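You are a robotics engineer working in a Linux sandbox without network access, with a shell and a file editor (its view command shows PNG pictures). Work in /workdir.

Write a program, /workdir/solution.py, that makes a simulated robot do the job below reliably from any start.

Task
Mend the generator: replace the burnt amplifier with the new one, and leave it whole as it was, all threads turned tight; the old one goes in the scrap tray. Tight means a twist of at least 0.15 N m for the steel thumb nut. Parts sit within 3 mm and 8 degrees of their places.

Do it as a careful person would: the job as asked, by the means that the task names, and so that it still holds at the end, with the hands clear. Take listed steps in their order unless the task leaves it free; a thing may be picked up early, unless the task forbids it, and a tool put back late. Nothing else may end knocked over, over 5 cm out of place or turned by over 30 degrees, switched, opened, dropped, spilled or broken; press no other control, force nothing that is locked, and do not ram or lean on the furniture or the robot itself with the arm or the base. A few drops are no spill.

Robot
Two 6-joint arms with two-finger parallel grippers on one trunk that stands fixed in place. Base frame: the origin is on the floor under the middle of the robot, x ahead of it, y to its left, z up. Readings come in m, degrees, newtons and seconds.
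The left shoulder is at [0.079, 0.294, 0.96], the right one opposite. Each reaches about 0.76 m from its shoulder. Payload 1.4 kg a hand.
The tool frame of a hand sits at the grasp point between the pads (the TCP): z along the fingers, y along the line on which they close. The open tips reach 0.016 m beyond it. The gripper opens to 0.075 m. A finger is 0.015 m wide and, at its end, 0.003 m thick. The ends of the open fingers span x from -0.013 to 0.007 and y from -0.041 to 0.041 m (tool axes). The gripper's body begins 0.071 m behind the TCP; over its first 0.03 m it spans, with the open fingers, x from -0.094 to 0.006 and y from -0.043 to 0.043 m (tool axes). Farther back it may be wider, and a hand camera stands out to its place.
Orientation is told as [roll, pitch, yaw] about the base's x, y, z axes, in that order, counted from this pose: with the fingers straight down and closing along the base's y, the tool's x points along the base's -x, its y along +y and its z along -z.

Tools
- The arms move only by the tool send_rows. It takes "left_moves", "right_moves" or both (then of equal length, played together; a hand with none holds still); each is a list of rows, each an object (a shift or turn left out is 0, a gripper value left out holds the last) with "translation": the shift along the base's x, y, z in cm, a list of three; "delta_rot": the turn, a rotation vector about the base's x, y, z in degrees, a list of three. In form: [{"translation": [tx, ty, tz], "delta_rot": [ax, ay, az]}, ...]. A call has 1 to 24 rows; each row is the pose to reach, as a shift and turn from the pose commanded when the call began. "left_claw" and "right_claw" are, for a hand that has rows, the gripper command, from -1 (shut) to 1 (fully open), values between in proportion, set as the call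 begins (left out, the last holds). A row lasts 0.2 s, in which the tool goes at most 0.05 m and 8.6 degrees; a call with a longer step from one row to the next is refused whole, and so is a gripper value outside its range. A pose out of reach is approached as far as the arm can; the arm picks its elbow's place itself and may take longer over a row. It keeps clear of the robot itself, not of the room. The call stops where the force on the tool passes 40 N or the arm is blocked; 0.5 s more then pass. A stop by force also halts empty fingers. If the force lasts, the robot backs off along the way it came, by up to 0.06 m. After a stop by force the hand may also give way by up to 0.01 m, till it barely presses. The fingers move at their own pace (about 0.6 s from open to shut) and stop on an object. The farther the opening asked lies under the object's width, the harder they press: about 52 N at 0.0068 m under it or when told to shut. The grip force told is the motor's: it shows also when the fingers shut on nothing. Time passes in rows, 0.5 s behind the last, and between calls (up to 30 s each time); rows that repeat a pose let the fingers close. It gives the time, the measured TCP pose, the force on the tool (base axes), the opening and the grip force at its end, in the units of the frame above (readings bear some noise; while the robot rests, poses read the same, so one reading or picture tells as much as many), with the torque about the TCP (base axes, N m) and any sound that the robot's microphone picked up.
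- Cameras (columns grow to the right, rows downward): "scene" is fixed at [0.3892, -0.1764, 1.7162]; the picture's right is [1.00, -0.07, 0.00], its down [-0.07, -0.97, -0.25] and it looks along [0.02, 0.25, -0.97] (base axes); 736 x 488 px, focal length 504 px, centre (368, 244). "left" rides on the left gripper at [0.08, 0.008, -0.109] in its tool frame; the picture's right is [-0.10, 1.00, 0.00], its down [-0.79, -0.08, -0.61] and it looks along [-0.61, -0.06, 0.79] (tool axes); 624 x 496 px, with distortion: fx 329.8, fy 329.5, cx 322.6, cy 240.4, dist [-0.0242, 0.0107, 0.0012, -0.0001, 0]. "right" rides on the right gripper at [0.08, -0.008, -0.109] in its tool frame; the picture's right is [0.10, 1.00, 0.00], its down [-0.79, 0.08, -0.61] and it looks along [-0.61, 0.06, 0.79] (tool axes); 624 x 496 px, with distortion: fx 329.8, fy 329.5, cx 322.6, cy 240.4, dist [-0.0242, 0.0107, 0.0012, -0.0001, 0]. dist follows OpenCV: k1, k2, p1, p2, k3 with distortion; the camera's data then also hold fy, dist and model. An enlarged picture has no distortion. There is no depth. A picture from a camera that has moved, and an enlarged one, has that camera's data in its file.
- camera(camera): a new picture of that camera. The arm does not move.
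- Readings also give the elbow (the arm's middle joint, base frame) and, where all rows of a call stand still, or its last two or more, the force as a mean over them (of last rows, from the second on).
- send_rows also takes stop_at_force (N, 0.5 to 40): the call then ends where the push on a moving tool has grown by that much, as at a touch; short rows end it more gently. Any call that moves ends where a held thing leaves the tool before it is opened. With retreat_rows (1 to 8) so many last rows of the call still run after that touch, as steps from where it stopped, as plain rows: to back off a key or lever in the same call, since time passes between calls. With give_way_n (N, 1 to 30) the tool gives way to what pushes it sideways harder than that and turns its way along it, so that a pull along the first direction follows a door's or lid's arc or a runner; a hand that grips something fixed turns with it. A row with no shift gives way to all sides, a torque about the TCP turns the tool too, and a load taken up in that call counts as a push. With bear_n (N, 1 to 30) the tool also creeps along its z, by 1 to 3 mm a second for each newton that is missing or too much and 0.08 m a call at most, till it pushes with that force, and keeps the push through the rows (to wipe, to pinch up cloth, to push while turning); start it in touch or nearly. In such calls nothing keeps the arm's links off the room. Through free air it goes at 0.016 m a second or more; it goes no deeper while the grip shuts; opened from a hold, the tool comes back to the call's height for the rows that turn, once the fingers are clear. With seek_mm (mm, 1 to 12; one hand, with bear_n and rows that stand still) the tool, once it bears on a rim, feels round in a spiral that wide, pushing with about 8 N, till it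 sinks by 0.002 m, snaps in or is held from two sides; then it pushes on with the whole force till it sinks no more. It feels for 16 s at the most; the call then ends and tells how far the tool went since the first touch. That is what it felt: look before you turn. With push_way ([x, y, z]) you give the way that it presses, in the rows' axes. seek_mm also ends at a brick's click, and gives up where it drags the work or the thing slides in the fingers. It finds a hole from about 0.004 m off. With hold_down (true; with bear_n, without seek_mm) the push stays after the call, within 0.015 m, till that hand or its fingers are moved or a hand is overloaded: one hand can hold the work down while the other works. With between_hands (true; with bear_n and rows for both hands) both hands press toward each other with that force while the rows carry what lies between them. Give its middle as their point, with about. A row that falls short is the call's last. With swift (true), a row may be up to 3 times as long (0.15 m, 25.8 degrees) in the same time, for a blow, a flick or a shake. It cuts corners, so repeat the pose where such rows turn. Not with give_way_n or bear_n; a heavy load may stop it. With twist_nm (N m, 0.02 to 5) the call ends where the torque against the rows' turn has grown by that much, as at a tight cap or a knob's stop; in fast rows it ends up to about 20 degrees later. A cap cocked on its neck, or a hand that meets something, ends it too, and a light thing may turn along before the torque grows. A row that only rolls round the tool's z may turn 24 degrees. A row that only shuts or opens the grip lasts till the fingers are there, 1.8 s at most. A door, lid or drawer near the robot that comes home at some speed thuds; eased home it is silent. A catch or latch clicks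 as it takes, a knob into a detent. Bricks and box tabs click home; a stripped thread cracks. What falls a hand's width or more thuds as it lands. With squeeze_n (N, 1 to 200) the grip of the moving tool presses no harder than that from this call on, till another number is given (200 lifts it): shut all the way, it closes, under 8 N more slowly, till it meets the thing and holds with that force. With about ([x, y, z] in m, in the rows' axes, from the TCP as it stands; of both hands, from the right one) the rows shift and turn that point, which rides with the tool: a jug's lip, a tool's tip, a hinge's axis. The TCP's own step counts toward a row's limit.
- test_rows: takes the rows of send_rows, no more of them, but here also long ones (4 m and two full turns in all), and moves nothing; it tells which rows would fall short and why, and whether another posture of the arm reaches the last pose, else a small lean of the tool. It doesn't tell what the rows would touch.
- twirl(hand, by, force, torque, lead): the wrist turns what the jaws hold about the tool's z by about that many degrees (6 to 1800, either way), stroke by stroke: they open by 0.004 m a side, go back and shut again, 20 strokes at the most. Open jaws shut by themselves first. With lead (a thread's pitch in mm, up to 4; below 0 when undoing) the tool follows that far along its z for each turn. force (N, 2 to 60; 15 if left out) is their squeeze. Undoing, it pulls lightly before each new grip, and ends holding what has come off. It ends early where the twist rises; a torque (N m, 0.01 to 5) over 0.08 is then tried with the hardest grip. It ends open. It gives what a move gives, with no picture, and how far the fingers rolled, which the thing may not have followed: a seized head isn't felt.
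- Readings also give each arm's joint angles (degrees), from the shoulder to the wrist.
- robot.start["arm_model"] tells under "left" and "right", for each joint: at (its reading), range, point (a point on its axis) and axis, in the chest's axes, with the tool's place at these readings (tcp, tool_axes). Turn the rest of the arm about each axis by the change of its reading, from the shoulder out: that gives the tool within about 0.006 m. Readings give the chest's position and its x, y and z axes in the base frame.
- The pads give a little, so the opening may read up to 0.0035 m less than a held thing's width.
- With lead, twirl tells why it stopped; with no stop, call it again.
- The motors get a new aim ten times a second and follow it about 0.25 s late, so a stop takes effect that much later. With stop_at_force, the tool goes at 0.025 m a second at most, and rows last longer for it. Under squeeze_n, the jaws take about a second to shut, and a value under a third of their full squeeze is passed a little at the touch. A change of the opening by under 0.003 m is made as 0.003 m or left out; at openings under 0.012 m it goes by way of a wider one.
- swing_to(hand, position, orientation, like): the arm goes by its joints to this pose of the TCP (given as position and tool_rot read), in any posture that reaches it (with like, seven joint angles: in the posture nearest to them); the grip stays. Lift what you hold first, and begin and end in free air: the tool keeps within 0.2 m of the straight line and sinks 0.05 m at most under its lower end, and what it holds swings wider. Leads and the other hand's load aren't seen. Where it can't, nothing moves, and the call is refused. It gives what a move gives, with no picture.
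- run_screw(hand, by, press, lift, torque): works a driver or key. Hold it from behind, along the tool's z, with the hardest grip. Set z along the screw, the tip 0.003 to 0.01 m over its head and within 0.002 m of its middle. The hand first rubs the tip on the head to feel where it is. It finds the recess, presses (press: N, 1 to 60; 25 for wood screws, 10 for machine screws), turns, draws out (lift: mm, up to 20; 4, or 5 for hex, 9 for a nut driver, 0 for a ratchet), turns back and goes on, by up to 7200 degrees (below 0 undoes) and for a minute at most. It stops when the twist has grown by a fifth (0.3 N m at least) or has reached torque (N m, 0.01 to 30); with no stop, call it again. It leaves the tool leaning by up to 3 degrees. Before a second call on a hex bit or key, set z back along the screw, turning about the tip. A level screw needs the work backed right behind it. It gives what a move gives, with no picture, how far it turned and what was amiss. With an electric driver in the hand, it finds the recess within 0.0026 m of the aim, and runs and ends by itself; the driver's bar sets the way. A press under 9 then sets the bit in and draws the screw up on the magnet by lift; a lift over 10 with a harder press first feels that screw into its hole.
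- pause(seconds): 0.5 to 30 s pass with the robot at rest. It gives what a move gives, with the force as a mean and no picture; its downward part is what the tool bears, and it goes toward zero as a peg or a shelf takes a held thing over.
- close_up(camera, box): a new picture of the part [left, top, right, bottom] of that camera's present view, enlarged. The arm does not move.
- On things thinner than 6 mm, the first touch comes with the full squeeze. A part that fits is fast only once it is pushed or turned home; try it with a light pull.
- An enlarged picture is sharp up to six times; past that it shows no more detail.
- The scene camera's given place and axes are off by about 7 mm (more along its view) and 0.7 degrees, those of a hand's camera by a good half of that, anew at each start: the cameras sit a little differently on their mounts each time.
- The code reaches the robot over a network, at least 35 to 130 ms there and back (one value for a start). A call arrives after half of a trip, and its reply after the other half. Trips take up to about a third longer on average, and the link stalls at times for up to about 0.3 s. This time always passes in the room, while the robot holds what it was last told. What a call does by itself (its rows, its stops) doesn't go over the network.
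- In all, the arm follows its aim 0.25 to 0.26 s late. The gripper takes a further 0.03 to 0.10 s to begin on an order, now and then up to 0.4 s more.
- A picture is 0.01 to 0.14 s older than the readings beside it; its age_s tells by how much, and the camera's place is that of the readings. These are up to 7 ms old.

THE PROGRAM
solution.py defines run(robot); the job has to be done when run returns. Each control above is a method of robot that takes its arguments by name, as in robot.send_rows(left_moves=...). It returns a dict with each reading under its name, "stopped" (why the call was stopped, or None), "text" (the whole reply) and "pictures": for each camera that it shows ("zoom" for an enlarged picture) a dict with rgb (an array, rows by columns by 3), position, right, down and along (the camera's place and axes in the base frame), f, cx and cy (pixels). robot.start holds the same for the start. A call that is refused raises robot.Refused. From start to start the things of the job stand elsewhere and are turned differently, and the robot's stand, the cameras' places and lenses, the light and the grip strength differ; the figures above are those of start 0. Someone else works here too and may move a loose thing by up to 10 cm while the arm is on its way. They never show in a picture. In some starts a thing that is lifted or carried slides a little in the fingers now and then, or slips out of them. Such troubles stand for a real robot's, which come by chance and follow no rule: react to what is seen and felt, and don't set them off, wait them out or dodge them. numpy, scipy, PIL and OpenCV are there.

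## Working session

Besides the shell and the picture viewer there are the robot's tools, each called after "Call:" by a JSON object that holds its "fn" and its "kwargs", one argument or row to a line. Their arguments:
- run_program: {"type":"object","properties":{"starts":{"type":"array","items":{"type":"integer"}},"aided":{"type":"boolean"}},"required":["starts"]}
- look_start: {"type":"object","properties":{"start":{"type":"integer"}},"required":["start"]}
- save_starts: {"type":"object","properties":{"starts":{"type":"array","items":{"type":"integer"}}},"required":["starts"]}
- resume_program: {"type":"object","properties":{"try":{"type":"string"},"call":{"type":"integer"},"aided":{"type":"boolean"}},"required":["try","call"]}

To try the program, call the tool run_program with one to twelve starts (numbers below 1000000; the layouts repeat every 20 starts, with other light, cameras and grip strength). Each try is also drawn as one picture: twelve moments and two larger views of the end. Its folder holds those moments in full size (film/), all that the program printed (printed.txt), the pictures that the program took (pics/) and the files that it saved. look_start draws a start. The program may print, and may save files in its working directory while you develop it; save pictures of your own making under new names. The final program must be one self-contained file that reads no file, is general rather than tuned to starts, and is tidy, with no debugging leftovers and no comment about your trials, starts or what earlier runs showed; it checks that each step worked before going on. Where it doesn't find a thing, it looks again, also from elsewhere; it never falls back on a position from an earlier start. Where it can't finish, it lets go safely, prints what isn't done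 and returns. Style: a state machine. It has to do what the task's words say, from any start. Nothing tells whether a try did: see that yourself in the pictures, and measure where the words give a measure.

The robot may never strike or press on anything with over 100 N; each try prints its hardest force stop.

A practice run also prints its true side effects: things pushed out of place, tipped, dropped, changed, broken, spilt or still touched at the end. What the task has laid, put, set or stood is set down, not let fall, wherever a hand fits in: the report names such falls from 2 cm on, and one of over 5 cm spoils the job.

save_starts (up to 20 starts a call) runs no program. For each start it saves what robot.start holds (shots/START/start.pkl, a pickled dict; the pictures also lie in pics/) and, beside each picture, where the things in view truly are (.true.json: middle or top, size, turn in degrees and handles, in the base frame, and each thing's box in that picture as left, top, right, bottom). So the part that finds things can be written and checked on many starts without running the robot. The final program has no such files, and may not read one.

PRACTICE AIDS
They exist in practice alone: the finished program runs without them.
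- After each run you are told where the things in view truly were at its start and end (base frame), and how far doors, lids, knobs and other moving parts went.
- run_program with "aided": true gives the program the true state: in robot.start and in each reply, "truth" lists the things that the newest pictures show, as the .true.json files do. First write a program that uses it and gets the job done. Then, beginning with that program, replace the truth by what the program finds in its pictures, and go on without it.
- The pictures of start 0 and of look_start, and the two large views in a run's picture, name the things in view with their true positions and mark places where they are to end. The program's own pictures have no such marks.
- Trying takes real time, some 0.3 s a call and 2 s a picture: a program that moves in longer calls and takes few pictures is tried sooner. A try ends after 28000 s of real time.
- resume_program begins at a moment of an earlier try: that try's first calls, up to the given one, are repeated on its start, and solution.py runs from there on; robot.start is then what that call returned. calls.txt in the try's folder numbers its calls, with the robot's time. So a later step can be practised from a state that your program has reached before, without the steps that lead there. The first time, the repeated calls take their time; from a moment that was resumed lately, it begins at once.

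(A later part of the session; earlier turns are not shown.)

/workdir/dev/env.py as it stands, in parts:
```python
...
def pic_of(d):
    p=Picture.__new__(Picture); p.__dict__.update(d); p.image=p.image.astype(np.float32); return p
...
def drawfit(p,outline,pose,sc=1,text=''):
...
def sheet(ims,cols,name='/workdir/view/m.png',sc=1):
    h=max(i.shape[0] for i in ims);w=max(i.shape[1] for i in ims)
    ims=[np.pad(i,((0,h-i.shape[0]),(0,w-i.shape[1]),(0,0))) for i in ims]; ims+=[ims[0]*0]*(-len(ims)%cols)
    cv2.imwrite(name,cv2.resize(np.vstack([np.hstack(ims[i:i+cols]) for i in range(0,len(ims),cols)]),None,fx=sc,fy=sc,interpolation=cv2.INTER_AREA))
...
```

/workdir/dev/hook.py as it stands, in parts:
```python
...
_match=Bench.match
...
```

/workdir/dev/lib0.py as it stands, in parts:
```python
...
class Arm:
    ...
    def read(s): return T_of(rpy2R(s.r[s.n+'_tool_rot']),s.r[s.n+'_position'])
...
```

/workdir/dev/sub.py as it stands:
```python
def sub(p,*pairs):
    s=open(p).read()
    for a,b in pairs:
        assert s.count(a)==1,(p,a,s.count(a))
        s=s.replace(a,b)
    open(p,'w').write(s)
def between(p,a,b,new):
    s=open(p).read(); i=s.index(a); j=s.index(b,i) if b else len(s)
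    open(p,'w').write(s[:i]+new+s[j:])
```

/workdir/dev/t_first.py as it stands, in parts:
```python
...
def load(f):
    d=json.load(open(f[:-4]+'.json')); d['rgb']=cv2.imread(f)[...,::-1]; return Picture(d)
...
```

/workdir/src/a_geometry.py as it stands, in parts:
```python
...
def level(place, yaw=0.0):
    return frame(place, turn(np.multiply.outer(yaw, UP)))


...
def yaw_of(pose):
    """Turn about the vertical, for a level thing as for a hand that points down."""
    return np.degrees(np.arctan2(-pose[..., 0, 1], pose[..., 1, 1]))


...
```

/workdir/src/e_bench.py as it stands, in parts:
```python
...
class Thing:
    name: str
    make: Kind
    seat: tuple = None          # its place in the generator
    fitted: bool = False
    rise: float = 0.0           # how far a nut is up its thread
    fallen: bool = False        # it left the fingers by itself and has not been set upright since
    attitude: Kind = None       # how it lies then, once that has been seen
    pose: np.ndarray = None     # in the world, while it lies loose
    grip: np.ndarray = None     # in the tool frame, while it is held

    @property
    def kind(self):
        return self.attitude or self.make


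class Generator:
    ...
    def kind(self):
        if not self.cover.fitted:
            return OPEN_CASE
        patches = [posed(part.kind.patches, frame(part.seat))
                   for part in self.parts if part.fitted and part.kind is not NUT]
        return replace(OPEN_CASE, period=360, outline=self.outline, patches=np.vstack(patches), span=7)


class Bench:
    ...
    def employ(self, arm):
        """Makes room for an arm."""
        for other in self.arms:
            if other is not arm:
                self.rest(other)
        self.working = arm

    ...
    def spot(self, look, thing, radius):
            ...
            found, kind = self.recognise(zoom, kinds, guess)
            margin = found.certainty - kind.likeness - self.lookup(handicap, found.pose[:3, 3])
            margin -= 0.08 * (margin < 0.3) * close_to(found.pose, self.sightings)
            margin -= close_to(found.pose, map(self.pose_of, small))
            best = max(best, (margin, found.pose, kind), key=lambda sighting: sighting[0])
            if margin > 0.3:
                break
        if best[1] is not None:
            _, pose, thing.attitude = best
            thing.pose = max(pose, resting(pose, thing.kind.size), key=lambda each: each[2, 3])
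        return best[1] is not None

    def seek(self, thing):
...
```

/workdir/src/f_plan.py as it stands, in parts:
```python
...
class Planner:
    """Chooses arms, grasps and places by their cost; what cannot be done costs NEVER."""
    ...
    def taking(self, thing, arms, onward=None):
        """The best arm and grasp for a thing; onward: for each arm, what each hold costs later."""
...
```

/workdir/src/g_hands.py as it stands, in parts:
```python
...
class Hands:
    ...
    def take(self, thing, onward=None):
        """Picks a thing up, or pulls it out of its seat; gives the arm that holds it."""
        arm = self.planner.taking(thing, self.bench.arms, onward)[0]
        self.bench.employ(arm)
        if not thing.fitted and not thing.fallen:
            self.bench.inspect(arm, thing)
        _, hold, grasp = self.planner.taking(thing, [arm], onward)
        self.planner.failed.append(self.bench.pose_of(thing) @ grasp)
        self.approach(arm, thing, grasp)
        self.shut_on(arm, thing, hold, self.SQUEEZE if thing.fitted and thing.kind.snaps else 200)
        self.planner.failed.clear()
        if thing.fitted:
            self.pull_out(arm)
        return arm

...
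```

```bash
cd /workdir && cat > /tmp/ed.py <<'EOF'
exec(open('dev/sub.py').read())
sub('src/g_hands.py',
('''        arm = self.planner.taking(thing, self.bench.arms, onward)[0]
        self.bench.employ(arm)
        if not thing.fitted and not thing.fallen:''',
'''        try:
            arm = self.planner.taking(thing, self.bench.arms, onward)[0]
        except Trouble:
            thing.fallen = not thing.fitted
            raise
        self.bench.employ(arm)
        if not thing.fitted and not thing.fallen:'''))
sub('src/e_bench.py',
('''# it left the fingers by itself and has not been set upright since''','''# it fell, was lost or is hemmed in, and has yet to be stood in a clear place'''))
EOF
python3 /tmp/ed.py; awk 'length>120' src/*.py; cat dev/y1.py; cat dev/mk.sh; cat dev/hook.py
```

```text
Job.ATTEMPTS=6
_go=Arm.go
def go(self,pose,step=25.0,force=0.0):
    p=self.pose; _go(self,pose,step,force)
    if force: log('TUG',self.held.name,(self.pose-p)[:3,3],self.force)
Arm.go=go
_lay=Hands.lay
def lay(self,arm,place):
    try: _lay(self,arm,place)
    except Trouble: log('LAYFAIL',where(arm),gap(arm.command,arm.read),ROBOT.last['text'][-300:].replace('\n','|')); raise
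Hands.lay=lay
#!/bin/sh
cd /workdir; cat src/[a-z]_*.py > solution.py; if [ -n "$1" ]; then cat dev/hook.py "$@" >> solution.py; fi; python3 -m py_compile solution.py


# ===================== development harness (not part of the solution) =====================
import pickle, os, sys, time, traceback, glob, io
np.set_printoptions(precision=1,suppress=True,linewidth=220)
ROBOT=None; DEPTH=[0]; DETAIL=set(); STOP_AT=None; PICS=[]; KEEP_PICS=True
def log(*a):
    with open('log.txt','a') as f: print(f'#{ROBOT.n:<4d}{ROBOT.t:5.0f}s'+' '*DEPTH[0] if ROBOT else '',*a,file=f)
class Proxy:
    def __init__(s,robot,n=0):
        s._r=robot; s.start=robot.start; s.Refused=robot.Refused; s.n=n; s.t=0; s.truth={}; s.last=None
    def __getattr__(s,k):
        if k.startswith('_'): raise AttributeError(k)
        f=getattr(s._r,k)
        def g(**kw):
            r=f(**kw); s.n+=1; s.t=r.get('time',s.t); s.last=r
            if r.get('truth'):
                s.truth={}
                for t in r['truth']:
                    if 'centre' in t: s.truth.setdefault(t['name'],[]).append(t)
            if k=='send_rows':
                x=[l for l in r['text'].split('\n') if 'out of reach' in l or not l.startswith(('left','right','time','chest','stops so far')) and l.strip()]
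                if x: log('!!',' | '.join(x)[:200])
            return r
        return g
def six(T,ref=np.eye(4)): return gap(invert(ref)@T,np.eye(4))
def G(): return JOB.bench.generator.pose if JOB.bench.generator.pose is not None else np.eye(4)
def where(arm):
    T=invert(G())@arm.pose; t=arm.held
    s=f"hand{T[:3,3]} y{yaw_of(T):.0f} l{lean_of(T):.0f} F{arm.force} Mz{arm.torque[2]:.2f} op{arm.opening:.1f}"
    if t is not None and getattr(t,'seat',None) is not None:
        g=six(arm.pose@t.grip,JOB.bench.seat_of(t))
        if length(g[:3])<45:
            P=invert(JOB.bench.seat_of(t))@arm.pose@t.grip; s+=f' part{g[:3]} tilt{P[:2,2]*57.3} y{yaw_of(P):.1f}'
    return s
def tru(name,ref=None):
    ref=G() if ref is None else ref
    return [(np.round(carry(invert(ref),[np.array(t['centre'])*1000-MAT_LEVEL*UP])[0]).astype(int).tolist(),round(t['yaw']-float(yaw_of(ref))),t['tilt']) for t in ROBOT.truth.get(name,[])]
def brief(x):
    if isinstance(x,Arm): return x.side[0].upper()
    if isinstance(x,(Thing,Generator)): return x.name
    if isinstance(x,np.ndarray) and x.shape==(4,4): T=invert(G())@x; return f'G{T[:3,3].round().astype(int)}y{yaw_of(T):.0f}l{lean_of(T):.0f}'
    if isinstance(x,np.ndarray) and x.size<=6: return str(x)
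    if isinstance(x,tuple): return '('+','.join(brief(v) for v in x)+')'
    if isinstance(x,(bool,np.bool_,int,str,State,type(None))): return str(x)
    if isinstance(x,float): return f'{x:.1f}'
    return '.'
def wrap(cls,name,before=False,after=None):
    f=getattr(cls,name)
    def g(self,*a,**k):
        if before: log(name,*[brief(x) for x in a])
        DEPTH[0]+=before; t0=time.process_time()
        try: r=f(self,*a,**k)
        finally: DEPTH[0]-=before
        if after:
            s=after(self,r,*a,**k)
            if s: log(name+':',s)
        return r
    setattr(cls,name,g)
for n in ('take','insert','unscrew','screw_down','shift_generator','lay','pull_out','fit_part'): wrap(Hands,n,True)
for n in ('find','inspect','seek'): wrap(Bench,n,True)
wrap(Hands,'rescue',True)
def part_place(arm): t=arm.held; return (invert(G())@arm.pose@t.grip)[:3,3]-t.seat
wrap(Hands,'push_home',after=lambda s,r,arm,*a:f'{r} {part_place(arm)}')
_sight=Bench.sight
def sight(self,arm,*a,**k):
    g=self.generator.pose; p=_sight(self,arm,*a,**k); f=sys._getframe(2)
    if self.generator.pose is not g: log('generator moved',six(self.generator.pose,g)[[0,1,5]])
    if f.f_code.co_name=='insert' and 'landing' in f.f_locals and arm.held is not None and part_place(arm)[2]<arm.held.kind.entry+1.5: log('trial',f.f_locals['trial'],'land',f.f_locals['landing'],'rest',part_place(arm))
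    return p
Bench.sight=sight
wrap(Arm,'ease',after=lambda s,r,pose,step=3,force=None:f'miss{r} sag{s.sag} F{s.force}' if force is None and length(r)>4 else None)
wrap(Hands,'shut_on',after=lambda s,r,arm,*a,**k:None if any(f.name=='regrip' for f in traceback.extract_stack()) else where(arm))
wrap(Planner,'taking',after=lambda s,r,t,*a:f'{r[0].side} yaw{yaw_of(r[2]):.0f} lean{lean_of(r[2]):.0f}')
wrap(Bench,'measure',after=lambda s,r,look,t,guess,*a:f'{t.name} {r>t.kind.likeness} m={LAST[0].matched:.2f} s={LAST[0].seen:.2f} G{six(LAST[0].pose,G())} d{(LAST[0].pose-guess)[:3,3]}')
wrap(Bench,'regard',after=lambda s,r,arm:f'{r} m={LAST[0].matched:.2f} s={LAST[0].seen:.2f} grip{arm.held.grip[:3,3]} tilt{arm.held.grip[:2,2]*57.3} moved{gap(LAST[0].pose,LAST[1])}')
TRUE={'cover':'generator cover','knob':'ribbed knob','nut':'steel thumb nut','amplifier':'amplifier'}
def rel(t):
    c=ROBOT.truth.get('generator case')
    return tru(TRUE[t.name.split()[-1]],level(np.array(c[0]['centre'])*1000*(1,1,0),c[0]['yaw'])) if c else ''
wrap(Bench,'offset_of',after=lambda s,r,arm,t:f'{t.name} {r} m={LAST[0].matched:.2f} s={LAST[0].seen:.2f} true {rel(t)}')
wrap(Hands,'stroke',after=lambda s,r,arm,nut,by,*a,**k:f'{by:.0f} {r} rise{nut.rise:.1f} '+where(arm).split(' part')[0] if k or 'strokes' in DETAIL else None)
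wrap(Arm,'send',after=lambda s,r,*a,**k:where(s) if any(f.name in DETAIL for f in traceback.extract_stack()) and not any(f.name in('take','lay') and f.name not in DETAIL for f in traceback.extract_stack()) else None)
LAST=[None,None]
_match=Bench.match
def match(self,picture,kind,guess,doubt,*a):
    f=_match(self,picture,kind,guess,doubt,*a); LAST[:]=f,guess
    if KEEP_PICS: keep_pic('match',picture,kind,guess,f)
    return f
Bench.match=match
_recognise=Bench.recognise
def recognise(self,picture,kinds,guess):
    global KEEP_PICS
    KEEP_PICS=False; f,kind=_recognise(self,picture,kinds,guess); KEEP_PICS=True; LAST[:]=f,guess; keep_pic('match',picture,kind,guess,f)
    log(f'recognise: {kind.tilt:.0f} c={f.certainty:.2f} m={f.matched:.2f} s={f.seen:.2f} G{six(f.pose,G())[:3]} l{lean_of(f.pose):.0f}'); return f,kind
Bench.recognise=recognise
_spot=Bench.spot
def spot(self,look,t,radius):
    def look2(*a):
        p=look(*a)
        if not a: keep_pic('whole',p,t.make,t.pose,None); look2.truth=tru(TRUE[t.name.split()[-1]] if t is not self.burnt else 'burnt amplifier')
        return p
    r=_spot(self,look2,t,radius); log('SPOT',t.name,radius,r,(f'{t.kind.tilt:.0f} {six(t.pose,G())[:3]} l{lean_of(t.pose):.0f}' if r else ''),'TRUTH',look2.truth); return r
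Bench.spot=spot
def kind_name(kind):
    ks={k:v for k,v in globals().items() if isinstance(v,Kind) and k.isupper()}
    ks.update({f'{k}.attitudes[{i}]':a for k,v in ks.items() for i,a in enumerate(v.attitudes)})
    ks.update({f'{k}.crosswise':v.crosswise for k,v in ks.items() if v.crosswise})
    return next((k for k,v in ks.items() if v is kind),None)
def keep_pic(tag,picture,kind=None,guess=None,found=None):
    name=kind_name(kind)
    d=dict(picture.__dict__); d['image']=np.clip(d['image'].round(),0,255).astype(np.uint8)
    os.makedirs('seen',exist_ok=True); pickle.dump((tag,d,name,guess,found and found.pose,G()),open(f'seen/{ROBOT.n:04d}_{tag}.pkl','wb'))
_chart=Bench.chart
def chart(self,picture): keep_pic('chart',picture); _chart(self,picture)
Bench.chart=chart
_vacant=Bench.vacant
def vacant(self,arm,place,size):
    n=self.bare.sum(); r=_vacant(self,arm,place,size)
    if not r or n>self.bare.sum(): log('vacant',r,brief(place),'struck',n-self.bare.sum())
    return r
Bench.vacant=vacant
_learn=Arm.learn
def learn(self,seen):
    g=gap(seen,self.pose); _learn(self,seen)
    if self.looks<=3 or length(g[:3])>2.5 or length(g[3:])>1: log(f'sight {self.side[0]} surprise',g,where(self) if self.held else '')
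Arm.learn=learn
class Out(pickle.Pickler):
    def persistent_id(s,o):
        if isinstance(o,Proxy): return 'ROBOT'
        if isinstance(o,State): return 'State.'+o.name
        if isinstance(o,Kind): return kind_name(o)
        if isinstance(o,type):
            return next((k for k,v in globals().items() if v is o and (isinstance(o,Kind) or o in (Job,Bench,Hands,Planner,Arm,Thing,Generator,Picture))),None)
class In(pickle.Unpickler):
    def persistent_load(s,k): return eval(k)
def checkpoint(tag):
    b=JOB.bench; saved=[(p,p.image,p.hidden) for p in [b.overview]+[a.whole_view for a in b.arms] if p is not None]
    for p,_,_ in saved: p.image=p.hidden=None
    with open(f'ck_{ROBOT.n}.pkl','wb') as f: Out(f).dump((ROBOT.n,JOB))
    for p,i,h in saved: p.image,p.hidden=i,h
    log('=====',tag)
class Halt(Exception): pass
_recover=Job.recover
def recover(self):
    checkpoint(self.state.name)
    if self.state.name==STOP_AT: raise Halt()
    _recover(self)
Job.recover=recover
for n in ('unscrew','screw_down','fit_part'):
    def mk(n,f):
        def g(self,t):
            if not os.path.exists(f'ck_{ROBOT.n}.pkl'): checkpoint(n+' '+t.name)
            return f(self,t)
        return g
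    setattr(Hands,n,mk(n,getattr(Hands,n)))
_print=print
def print(*a,**k):
    if 'file' not in k: log('PRINT',*a)
    if 'file' in k or not QUIET or 'Trouble' not in str(a): _print(*a,**k)
RESUME=None; QUIET=False
_free=Hands.free
def free(self,arm):
    t=arm.held; _free(self,arm)
    log('free',t.name,'fallen',t.fallen,'fitted',t.fitted,brief(t.pose))
Hands.free=free
_rescue=Hands.rescue
def rescue(self,t):
    _rescue(self,t); log('RESCUED',t.name)
Hands.rescue=rescue
wrap(Planner,'tipping',after=lambda s,r,arm,t:f'tip{np.degrees(np.arccos(min(1,r[2,2]))):.0f} hand {brief(r@invert(t.grip))}')
def begin(robot):
    global ROBOT,JOB
    ROBOT=Proxy(robot)
    if RESUME: ROBOT.n,JOB=In(open('/workdir/runs/'+RESUME,'rb')).load()
    else: JOB=Job(ROBOT)
    for t in JOB.bench.things:
        if 'kind' in t.__dict__: t.make=t.__dict__.pop('kind')
    JOB.hands.planner.__dict__.setdefault('failed',[])
    return JOB
def run(robot):
    try: begin(robot).run(); checkpoint('END')
    except Halt: pass
    except Exception: log(traceback.format_exc())
_match2=Bench.match
def match2(self,picture,kind,guess,doubt,*a):
    f=_match2(self,picture,kind,guess,doubt,*a); fr=sys._getframe(1)
    if fr.f_code.co_name=='sight' and fr.f_locals['arm'].looks>=2 and not fr.f_locals['disturbed']:
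        o=fr.f_locals['found']; log(f'WEAK first m={o.matched:.2f} s={o.seen:.2f} wider m={f.matched:.2f} s={f.seen:.2f}',gap(f.pose,o.pose))
    return f
Bench.match=match2
```

```bash
cd /workdir && cat dev/y1.py > dev/y6.py && cat >> dev/y6.py <<'EOF'
_wp=Planner.workplace
def wp(self,arm):
    er=self.elbow_room
    def fake(thing,poses,keep_free=()):
        r=er(thing,poses,keep_free)
        return r+100 if sys._getframe(1).f_code.co_name=='workplace' and poses.ndim==3 else r
    self.elbow_room=fake
    try: return _wp(self,arm)
    finally: del self.elbow_room
Planner.workplace=wp
EOF
dev/mk.sh dev/y6.py && cp -r src old/src_062
```

```text
(no output)
```

Call:
{"fn": "run_program", "kwargs": {
  "starts": [1016,1036]
}}

```text
start 1016: the program ran to its end; ended at 1283 s after 561 calls; force stops 0; side effects: none; picture: runs/062_start1016/film.png
truly, at the start (base frame, m): generator cover middle [0.477, 0.018, 0.79], turned -45.0 degrees; amplifier middle [0.431, 0.157, 0.756], turned -30.0 degrees; steel thumb nut middle [0.456, 0.078, 0.792], turned -45.0 degrees; steel thumb nut middle [0.538, -0.004, 0.792], turned -45.0 degrees; ribbed knob middle [0.436, 0.019, 0.794], turned -45.0 degrees; ribbed knob middle [0.479, -0.023, 0.794], turned -45.0 degrees; scrap tray top [0.635, -0.041, 0.75], turned -4.0 degrees; generator case middle [0.477, 0.018, 0.771], turned -45.0 degrees; repair work board middle [0.491, 0.032, 0.747], turned -45.0 degrees; scrap tray middle [0.635, -0.041, 0.758], turned 176.0 degrees; folded club t-shirt middle [0.302, 0.496, 0.771], turned -44.0 degrees; generator leaflet middle [0.668, 0.26, 0.873], turned -44.0 degrees; folded club t-shirt middle [0.305, 0.506, 0.75], turned -46.0 degrees
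truly, at the end (base frame, m): generator cover middle [0.486, 0.026, 0.79], turned -44.0 degrees; steel thumb nut middle [0.463, 0.087, 0.792], turned -15.0 degrees; steel thumb nut middle [0.547, 0.007, 0.792], turned 72.0 degrees; ribbed knob middle [0.445, 0.027, 0.794], turned -45.0 degrees; ribbed knob middle [0.488, -0.014, 0.794], turned -45.0 degrees; burnt amplifier middle [0.624, -0.045, 0.76], turned -154.0 degrees; scrap tray top [0.635, -0.041, 0.75], turned -4.0 degrees; folded club t-shirt middle [0.302, 0.496, 0.771], turned -44.0 degrees; folded club t-shirt middle [0.305, 0.506, 0.75], turned -46.0 degrees
Trouble in 'plug in the new amplifier': no hand can get at the new amplifier.
The generator is mended.

start 1036: the program ran to its end; ended at 1137 s after 518 calls; force stops 0; side effects: none; picture: runs/062_start1036/film.png
truly, at the start (base frame, m): generator cover middle [0.477, 0.018, 0.79], turned -45.0 degrees; amplifier middle [0.431, 0.157, 0.756], turned -29.0 degrees; steel thumb nut middle [0.456, 0.078, 0.792], turned -45.0 degrees; steel thumb nut middle [0.538, -0.004, 0.792], turned -45.0 degrees; ribbed knob middle [0.436, 0.019, 0.794], turned -45.0 degrees; ribbed knob middle [0.479, -0.023, 0.794], turned -45.0 degrees; scrap tray top [0.635, -0.041, 0.75], turned -4.0 degrees; generator case middle [0.477, 0.018, 0.771], turned -45.0 degrees; repair work board middle [0.491, 0.032, 0.747], turned -45.0 degrees; scrap tray middle [0.635, -0.041, 0.758], turned 176.0 degrees; generator leaflet middle [0.668, 0.26, 0.873], turned -44.0 degrees; folded club t-shirt middle [0.302, 0.496, 0.771], turned -44.0 degrees; folded club t-shirt middle [0.305, 0.506, 0.75], turned -46.0 degrees
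truly, at the end (base frame, m): generator cover middle [0.485, 0.023, 0.79], turned -44.0 degrees; steel thumb nut middle [0.462, 0.084, 0.792], turned 14.0 degrees; steel thumb nut middle [0.547, 0.004, 0.792], turned -1.0 degrees; ribbed knob middle [0.444, 0.024, 0.794], turned -84.0 degrees; ribbed knob middle [0.488, -0.017, 0.794], turned -44.0 degrees; burnt amplifier middle [0.623, -0.046, 0.76], turned -153.0 degrees; scrap tray top [0.635, -0.041, 0.75], turned -4.0 degrees; folded club t-shirt middle [0.302, 0.496, 0.771], turned -44.0 degrees; folded club t-shirt middle [0.305, 0.506, 0.75], turned -46.0 degrees
Trouble in 'pull off the knobs': the left arm stopped: stopped in row 6 (left hand): the held thing left the tool; the commanded pose is now the measured one.
The generator is mended.
```

```bash
cd /workdir && grep -v WEAK runs/062_start1036/log.txt | sed -n '/PULL_KNOBS/,/UNDO_NUTS/p' | cut -c1-200 | head -70; sed -n 1,330p src/b_shapes.py | grep -n -i -A12 'knob' | head -120
```

```text
#43     87s ===== PULL_KNOBS
#43     87s take pitch knob
#43     87s  taking: left yaw30 lean0
#43     87s  taking: left yaw30 lean0
#49    101s  shut_on: hand[-29.7 -26.1  59.2] y30 l0 F[ 2.7 -1.2  1.5] Mz0.06 op20.7 part[0.  1.5 0.1] tilt[-0.2  0.3] y0.3
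#49    101s  pull_out L
#50    102s   !! heard: pop
#50    102s   TUG pitch knob [ 0.8 -2.8 13.1] [-1.1  1.4 -1.5]
#54    110s lay L G[54 91  0]y0l0
#55    113s  !! stopped in row 6 (left hand): the held thing left the tool; the commanded pose is now the measured one
#55    113s LAYFAIL hand[57.7 88.  37.7] y30 l1 F[ 3.1 -1.5 -0.1] Mz0.02 op0.0 [0. 0. 0. 0. 0. 0.] _elbow: [0.0561, -0.2951, 1.2231]|left joints allow a turn about the tool's z of: [130.0, -110.0]|che
#55    113s PRINT Trouble in 'pull off the knobs': the left arm stopped: stopped in row 6 (left hand): the held thing left the tool; the commanded pose is now the measured one.
#55    113s ===== PULL_KNOBS
#56    114s free pitch knob fallen True fitted False G[57 88  0]y0l0
#56    114s rescue pitch knob
#56    114s  seek pitch knob
#60    116s   recognise: 0 c=0.95 m=0.95 s=1.00 G[59.9 87.1 -1.1] l1
#60    116s   SPOT pitch knob 160 True 0 [59.9 87.1  0.3] l1 TRUTH []
#60    116s RESCUED pitch knob
#60    116s take volume knob
#60    116s  taking: left yaw-15 lean0
#60    116s  taking: left yaw-15 lean0
#65    129s  shut_on: hand[ 27.7 -26.9  58.5] y-15 l1 F[-4.6  4.2 -0.7] Mz0.09 op20.7 part[-1.4  0.7 -0.4] tilt[0.5 0.1] y0.1
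#65    129s  pull_out L
#66    130s   !! heard: pop
#66    130s   TUG volume knob [ 2.9 -1.8 20.4] [ 0.   0.4 -1.9]
#70    140s lay L G[122 -22   0]y120l0
#72    142s  regard: True m=1.00 s=1.00 grip[-1.9 -0.1 19.1] tilt[ 0.5 -0.1] moved[ 0.5  0.6 -0.3  0.5 -0.1  0. ]
#75    148s ===== UNDO_NUTS
8:KNOB_SEATS = [(-30, -28, 40), (30, -28, 40)]
9-NUT_SEATS = [(-58, 28, 39), (58, 28, 39)]
10-COVER_SEAT = (0, 0, 36)
11-AMPLIFIER_SEAT = (0, 16, 12.8)
12-BOSS = (0, 13)              # the speaker on the cover, by which the cover is held
13-THREAD_PITCH, THREAD_LENGTH = 0.8, 5.0
14-TRAY_FLOOR, CASE_FLOOR, COVER_TOP, BOSS_TOP = 4.0, 10.0, 39.0, 53.0
15-AMPLIFIER_BOXES = np.array([[(-20, -13, 7.5), (20, 13, 9)], [(-12, -12, 9), (12, 12, 21)],     # board, heat sink
16-                            [(-15, -9, .7), (-13, 9, 7.5)], [(13, -9, .7), (15, 9, 7.5)],       # blades
17-                            [(-19, -3, 9), (19, 3, 17)]])                                       # capacitors
18-
19-
20-def edge_rows(points, normals, tangents, colour):
--
89:def knob_outline(eye):
90-    return ring((0, 0, 16.3), 8.1, YELLOW, 24)
91-
92-
93-def nut_outline(eye):
94-    return np.vstack([ring((0, 0, 14), 12.25, ANY, 50), ring((0, 0, 14), 2.8, DARK, 12)])
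95-
96-
97:def whole_knob_outline(eye):
98-    rows, slope = [cylinder(10.75, 0, 15, ANY, eye)], (eye[2] - 8) / length(eye)
99-    if slope > 0.1:
100-        rows.append(ring((0, 0, 16.3), 8.1, YELLOW, round(20 + 50 * slope)))
101-    if slope < -0.3:
102-        rows.append(ring((0, 0, 0), 3.05, DARK, 20))
103-    return np.vstack(rows)
104-
105-
106-def whole_nut_outline(eye):
107-    rows, slope = [cylinder(12.25, 4, 14, ANY, eye, face=True)], (eye[2] - 7) / length(eye)
108-    if abs(slope) > 0.3:
109-        rows.append(ring((0, 0, 14 * (slope > 0)), 2.8, DARK, 24))
--
121:    holes = [ring((x, y, 3), radius, ANY, 8) for seats, radius in ((KNOB_SEATS, 3.5), (NUT_SEATS, 3))
122-             for x, y, _ in seats]
123-    return np.vstack([cover_outline(eye), *holes])
124-
125-
126-def case_outline(eye):
127-    return np.vstack([rectangle((150, 104), 36, LIGHT, 5, corner=6),
128-                      rectangle((144, 98), 36, DARK, 5, corner=3)])
129-
130-
131-def fin_edges(start, end, count):
132-    """Both edges of each of the seven fins of the heat sink, between two points in y and z."""
133-    return np.vstack([line((x + .76 * s, *start), (x + .76 * s, *end), (s, 0, 0), LIGHT, count)
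--
304:CASE_SOLIDS = [*walls(150, 104, 36), *(post(seat, 8, 53) for seat in KNOB_SEATS + NUT_SEATS),
305:               *(post(seat, 16, 22) for seat in KNOB_SEATS), *(((x, 16, 0), (6, 22, 17), 0) for x in (-13, 13))]
306-
307:KNOB = Kind((22, 22, 16.3), 0, knob_outline, ring((0, 0, 16.3), 8.1, YELLOW, 12), 3, [post((0, 0), 22, 16.3)],
308-            hold=(0, 0, 19), width=20.5, entry=11, push=16, snaps=True)
309-NUT = Kind((25, 25, 14), 0, nut_outline, NUT_PATCHES, 2, [post((0, 0), 25, 14)], rough=0.5,
310-           hold=(0, 0, 19), width=23.8, entry=12, rest=THREAD_LENGTH, push=3)
311-COVER = Kind((150, 104, 17), 360, cover_outline, COVER_PATCHES, 7, [post(BOSS, 48, 14)], reach=6,
312-             hold=(*BOSS, 22), width=46.8, entry=15, play=1.5, push=3)
313-NEW_AMPLIFIER = Kind((40, 26, 21), 180, amplifier_outline, AMPLIFIER_ENDS, 3, [((0, 0, 0), (40, 26, 21), 0)],
314-                     reach=1.5, aliases=tuple((x, 0, 0) for x in (0, -2, 2, -4, 4)),
315-                     hold=(0, 0, 26.5), yaws=(0, 180), width=23.5,
316-                     entry=6.4, play=0.8, lead=0.6, push=17, snaps=True)
317-BURNT_AMPLIFIER = replace(NEW_AMPLIFIER, outline=partial(amplifier_outline, board=DARK),
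318-                          patches=rectangle((42, 28), 10, DARK, 6), span=5)
319-OPEN_CASE = Kind((150, 104, 57), 180, case_outline, CASE_PATCHES, 4, CASE_SOLIDS, reach=8,
--
323:KNOB.attitudes = round_attitudes(KNOB, whole_knob_outline, (0, 15), DARK, ring((0, 0, 9), 11.25, DARK, 16))
324-NUT.attitudes = round_attitudes(NUT, whole_nut_outline, (4, 14), ANY, NUT_UNDERSIDE)
325-COVER.attitudes = (replace(COVER, outline=whole_cover_outline, slants=(12, 24, 36)),)
326-NEW_AMPLIFIER.attitudes = BURNT_AMPLIFIER.attitudes = amplifier_attitudes(NEW_AMPLIFIER)
327-
```

```bash
cd /workdir && ls runs/062_start1036/seen | tail -12 && cat > /tmp/v.py <<'EOF'
exec(open('/workdir/dev/env.py').read())
fs=sorted(glob.glob('runs/062_start1036/seen/*_match.pkl'))
ims=[]
for f in fs:
    tag,d,name,guess,found,G=pickle.load(open(f,'rb'))
    if name and name.startswith('KNOB'):
        ims.append(cv2.resize(drawfit(pic_of(d),None,None,text=f[-14:-10]),(480,400)))
sheet(ims[:1]+ims[-5:],3)
EOF
python3 /tmp/v.py; sed -n 215,303p src/b_shapes.py
```

```text
0457_match.pkl
0459_match.pkl
0463_match.pkl
0478_match.pkl
0481_match.pkl
0484_match.pkl
0487_match.pkl
0492_match.pkl
0503_match.pkl
0506_match.pkl
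0508_match.pkl
0517_match.pkl

def walls(x, y, height):
    return [piece for s in (-1, 1) for piece in (((s * (x / 2 - 2), 0, 0), (4, y, height), 0),
                                                 ((0, s * (y / 2 - 2), 0), (x, 4, height), 0))]


@dataclass
class Kind:
    """How one kind of thing looks, is held and goes into its seat."""
    size: tuple
    period: float           # the turn after which it looks the same; 0 if it is round
    outline: Callable       # eye -> edges, for the exact pose
    patches: np.ndarray     # edges whose two sides are compared in the coarse search
    span: float             # the distance of these two sides from the edge
    solids: list            # place, size and corner radius of the pieces that a hand keeps clear of
    reach: float = 3.0      # how far from a guess its edges are looked for
    rough: float = 0.25     # how far its true edges may lie from the outline
    aliases: tuple = ((0, 0, 0),)   # shifts and turns by which a coarse search may be misled
    likeness: float = 0.55      # the share of its edges that must match when it is searched for
    hold: tuple = (0, 0, 0)     # where the grasp point goes
    yaws: tuple = tuple(range(0, 360, 15))      # from which the fingers can shut on it
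    width: float = 0.0          # between the fingers
    slack: float = 3.0          # by how much it may be narrower
    entry: float = 0.0          # the height over its seat at which it meets its studs or sockets
    play: float = 1.0           # how far aside it may be there and still slide in
    lead: float = 3.0           # how much deeper than that a light push takes it if it has found them
    rest: float = 0.0           # the height over its seat down to which it can be pushed
    push: float = 0.0           # N that take it there
    snaps: bool = False         # whether it is a push fit
    attitudes: tuple = ()       # the ways in which it may lie after a fall, each a kind of its own
    tilt: float = 0.0           # of such a kind: how far it has toppled about its y axis
    slants: tuple = ()          # by how much it may lean on something besides
    crosswise: object = None    # the same again, but taken by its other two sides

    @property
    def opening(self):
        return self.width + 18

    def fills(self, opening):
        return -self.slack < opening - self.width < 3

    def postures(self):
        """The poses in which it may rest on a floor at the origin."""
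        slants = [0 * UP] + [slant * turn(way * UP)[0] for slant, way in product(self.slants, range(0, 360, 45))]
        poses = frame(axes=turn(slants))[:, None] @ level((0, 0, 0), np.arange(0, self.period or 1, 12))
        return resting(poses.reshape(-1, 4, 4), self.size)

    def sketch(self, eye):
        """Edges that tell roughly how it lies, and the distance at which their two sides are compared."""
        return (self.patches, self.span) if self.size[0] > 50 else (self.outline(eye), 0.65 * self.reach)


def toppled(kind, place, tilt, spin=0, **changes):
    """A kind that has been spun about its z axis, tilted about y, and has its old origin at that place."""
    pose = frame(place, turn((0, tilt, 0)) @ turn(spin * UP))
    return replace(kind, tilt=tilt, outline=partial(outline_at, pose, kind.outline), **changes)


def round_attitudes(kind, outline, body, colour, underside):
    """A round part upright, on its side and upside down; body: the two ends of its widest piece."""
    kind = replace(kind, outline=outline, reach=2, rough=0.5, slants=(20, 40, 60))
    radius, height, waist = kind.width / 2, kind.size[2], np.mean(body)
    side = toppled(kind, (-waist, 0, radius), 90, period=360, size=(2 * waist, *kind.size[:2]), slants=(),
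                   yaws=(0, 90, 180, 270), slack=kind.width - np.ptp(body) + 3, span=3,
                   patches=rectangle((np.ptp(body) + 2, kind.width), radius, colour, 4))
    return kind, side, toppled(kind, (0, 0, height), 180, patches=underside)


def amplifier_attitudes(kind):
    """An amplifier upright, on its long side and upside down. It is set up by the ends of its board."""
    kind = replace(kind, outline=whole_amplifier_outline, reach=3, rough=0.5, aliases=((0, 0, 0),), likeness=0.42,
                   slants=(25, 50), patches=rectangle((36, 24), 12, BROWN, 6), span=7)
    by_ends = replace(kind, width=40, slack=14, hold=(0, 0, 23))
    side = toppled(by_ends, (-8.3, 0, 13), 90, 90, period=360, size=(21, 40, 26),
                   patches=rectangle((16, 34), 13, BROWN, 6))
    inverted = toppled(by_ends, (0, 0, 21), 180, yaws=(90, 270))
    return (replace(kind, crosswise=replace(by_ends, yaws=(90, 270), hold=(0, 0, 20))), side,
            replace(inverted, crosswise=replace(inverted, yaws=(0, 180), width=26, slack=5, tilt=0)))


AMPLIFIER_ENDS = np.vstack(
    [line((20 * s, -10, 9), (20 * s, 10, 9), (s, 0, 0), RED, 4) for s in (-1, 1)]
    + [line((14 * s, 13 * t, 9), (19 * s, 13 * t, 9), (0, t, 0), RED, 2) for s in (-1, 1) for t in (-1, 1)]
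    + [line((12.5 * s, 6 * t, 9), (12.5 * s, 12 * t, 9), (-s, 0, 0), RED, 1) for s in (-1, 1) for t in (-1, 1)])
COVER_PATCHES = np.vstack([rectangle((150, 104), 3, TEAL, 14, corner=8), ring((*BOSS, 17), 21, np.negative(TEAL), 16)])
NUT_PATCHES = np.vstack([ring((0, 0, 14), 12.3, ANY, 16), ring((0, 0, 14), 2.8, DARK, 6)])
NUT_UNDERSIDE = np.vstack([ring((0, 0, 7), 13, ANY, 14), ring((0, 0, 14), 2.8, DARK, 8)])
CASE_PATCHES = np.vstack([rectangle(sides, 36, DARK, 12) for sides in ((144, 98), (139, 93))])
TRAY_PATCHES = np.vstack([rectangle((96, 86), z, ORANGE, 16, corner=8) for z in (0, 24)])
```

View /workdir/view/m.png

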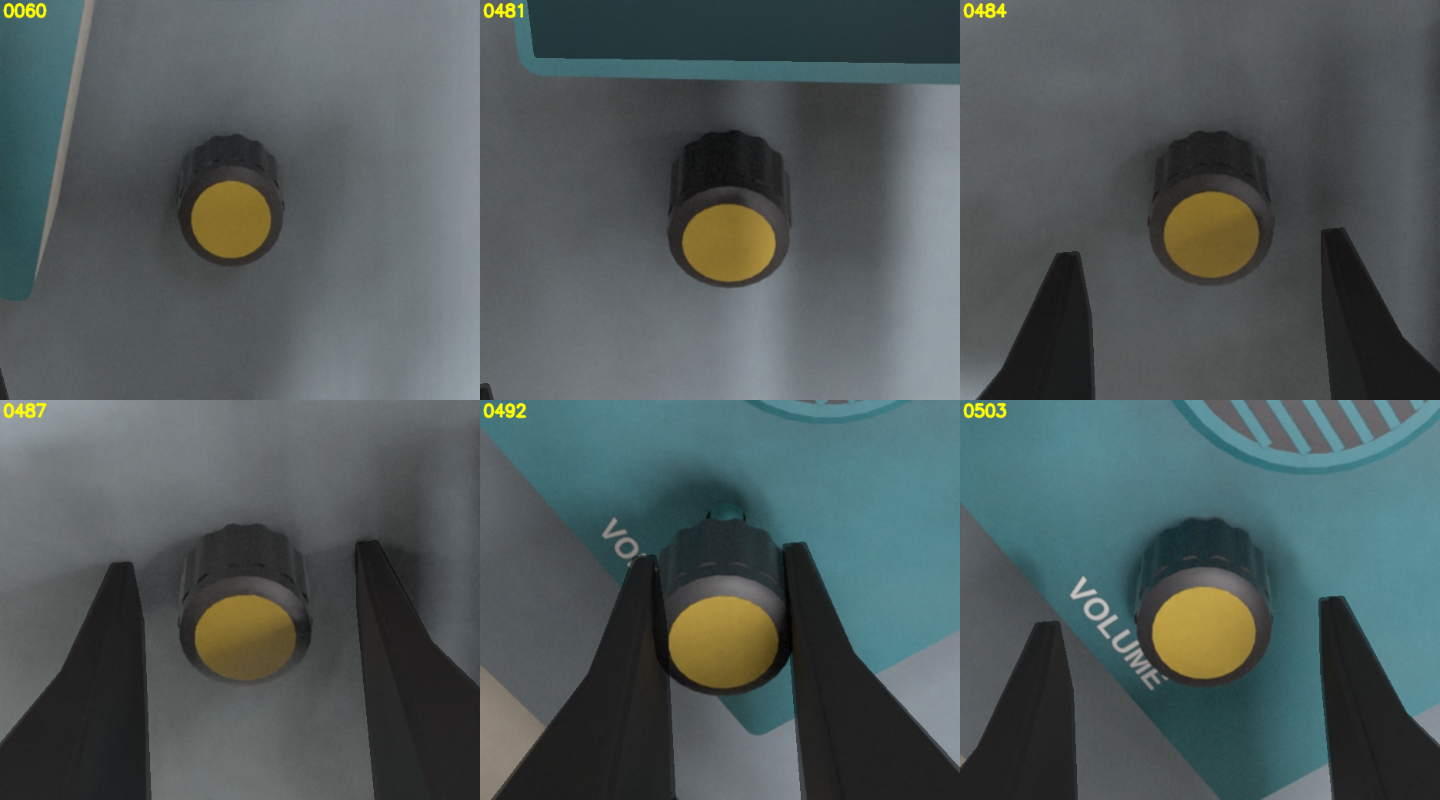

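```bash
cd /workdir && cat > /tmp/ed.py <<'EOF'
exec(open('dev/sub.py').read())
sub('src/e_bench.py',
('''            _, pose, thing.attitude = best
''','''            _, pose, thing.attitude = best
            if not thing.kind.period:       # how a round thing is turned cannot be seen
                pose = pose @ level((0, 0, 0), yaw_of(thing.pose) - yaw_of(pose))
'''))
EOF
python3 /tmp/ed.py; awk 'length>120' src/*.py; sed -n 1,134p src/a_geometry.py
```

```text
"""Mends the tone generator: opens it, swaps the burnt amplifier for the new one and closes it.

Lengths are in mm, angles in degrees, poses are 4 x 4 matrices. The world frame has the axes of
the robot's base and z = 0 on the work mat. The origin of a thing is the middle of its underside.
"""
import re
from collections import Counter
from contextlib import suppress
from copy import copy
from dataclasses import dataclass, replace
from enum import Enum
from functools import partial
from heapq import merge
from itertools import chain, combinations, islice, product, zip_longest
from typing import Callable

import cv2
import numpy as np
from scipy.spatial import ConvexHull
from scipy.spatial.transform import Rotation

MAT_LEVEL = 746.0           # nominal height of the bench; the hand cameras measure the true one
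TRAVEL_HEIGHT = 105.0       # of the grasp point: hand and load pass over everything on the mat
TIP = 16.0                  # the fingertips reach this far beyond the grasp point
UP = np.array([0.0, 0.0, 1.0])
FINGERS_DOWN = np.diag([-1.0, 1.0, -1.0])


class Trouble(Exception):
    """A step did not work out and may be tried again."""


# ---------------------------------------------------------------------------------- geometry

def turn(vector):
    """Rotation matrices of rotation vectors."""
    vector = np.asarray(vector, float)
    axes = Rotation.from_rotvec(vector.reshape(-1, 3), degrees=True).as_matrix()
    return axes.reshape(vector.shape[:-1] + (3, 3))


def turn_of(axes):
    """Rotation vectors of rotation matrices."""
    vector = Rotation.from_matrix(axes.reshape(-1, 3, 3)).as_rotvec(degrees=True)
    return vector.reshape(axes.shape[:-1])


def frame(place=(0, 0, 0), axes=np.eye(3)):
    place, axes = np.asarray(place, float), np.asarray(axes, float)
    pose = np.zeros(np.broadcast_shapes(place.shape[:-1], axes.shape[:-2]) + (4, 4))
    pose[..., :3, :3], pose[..., :3, 3], pose[..., 3, 3] = axes, place, 1
    return pose


def square_axes(columns):
    u, _, v = np.linalg.svd(np.column_stack(columns))
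    return u @ v


def level(place, yaw=0.0):
    return frame(place, turn(np.multiply.outer(yaw, UP)))


def hand_down(place, yaw=0.0):
    return level(place, yaw) @ frame(axes=FINGERS_DOWN)


def raised(pose, by):
    return frame(np.multiply.outer(by, UP)) @ pose


def aloft(pose):
    return raised(pose, np.maximum(TRAVEL_HEIGHT - pose[..., 2, 3], 0))


def yaw_of(pose):
    """Turn about the vertical, for a level thing as for a hand that points down."""
    return np.degrees(np.arctan2(-pose[..., 0, 1], pose[..., 1, 1]))


def lean_of(pose):
    """How far the z axis is from the vertical."""
    return np.degrees(np.arccos(np.clip(abs(pose[..., 2, 2]), 0, 1)))


def on_mat(pose):
    return level(pose[:3, 3] * (1, 1, 0), yaw_of(pose))


def close_to(pose, others):
    """How many of the others lie at about the same place on the bench."""
    return sum(length((other - pose)[:2, 3]) < 12 for other in others)


def nudge(change):
    """The pose made of three shifts and a rotation vector."""
    return frame(change[..., :3], turn(change[..., 3:]))


def gap(to, start):
    """Shift and rotation vector, in world axes, from one pose to another."""
    axes = to[..., :3, :3] @ np.swapaxes(start[..., :3, :3], -1, -2)
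    return np.concatenate([to[..., :3, 3] - start[..., :3, 3], turn_of(axes)], -1)


def moved(pose, change):
    return frame(pose[..., :3, 3] + change[..., :3], turn(change[..., 3:]) @ pose[..., :3, :3])


def carry(pose, points):
    """Points given in the frame of a pose, in the frame that the pose is given in."""
    return np.asarray(points, float) @ np.swapaxes(pose[..., :3, :3], -1, -2) + pose[..., None, :3, 3]


def box_corners(size):
    return np.array([[x / 2, y / 2, z] for z in (0, 1)
                     for x, y in ((-1, -1), (1, -1), (1, 1), (-1, 1))]) * size


def distance_from(solid, points):
    """About how far points lie outside the convex hull of some corners."""
    planes = np.unique(ConvexHull(solid).equations.round(3), axis=0)
    return (points @ planes[:, :3].T + planes[:, 3]).max(-1)


def resting(pose, size):
    """The pose, raised or lowered till a box of that size just touches the floor."""
    return raised(pose, -carry(pose, box_corners(size))[..., 2].min(-1))


invert = np.linalg.inv
length = np.linalg.norm
```

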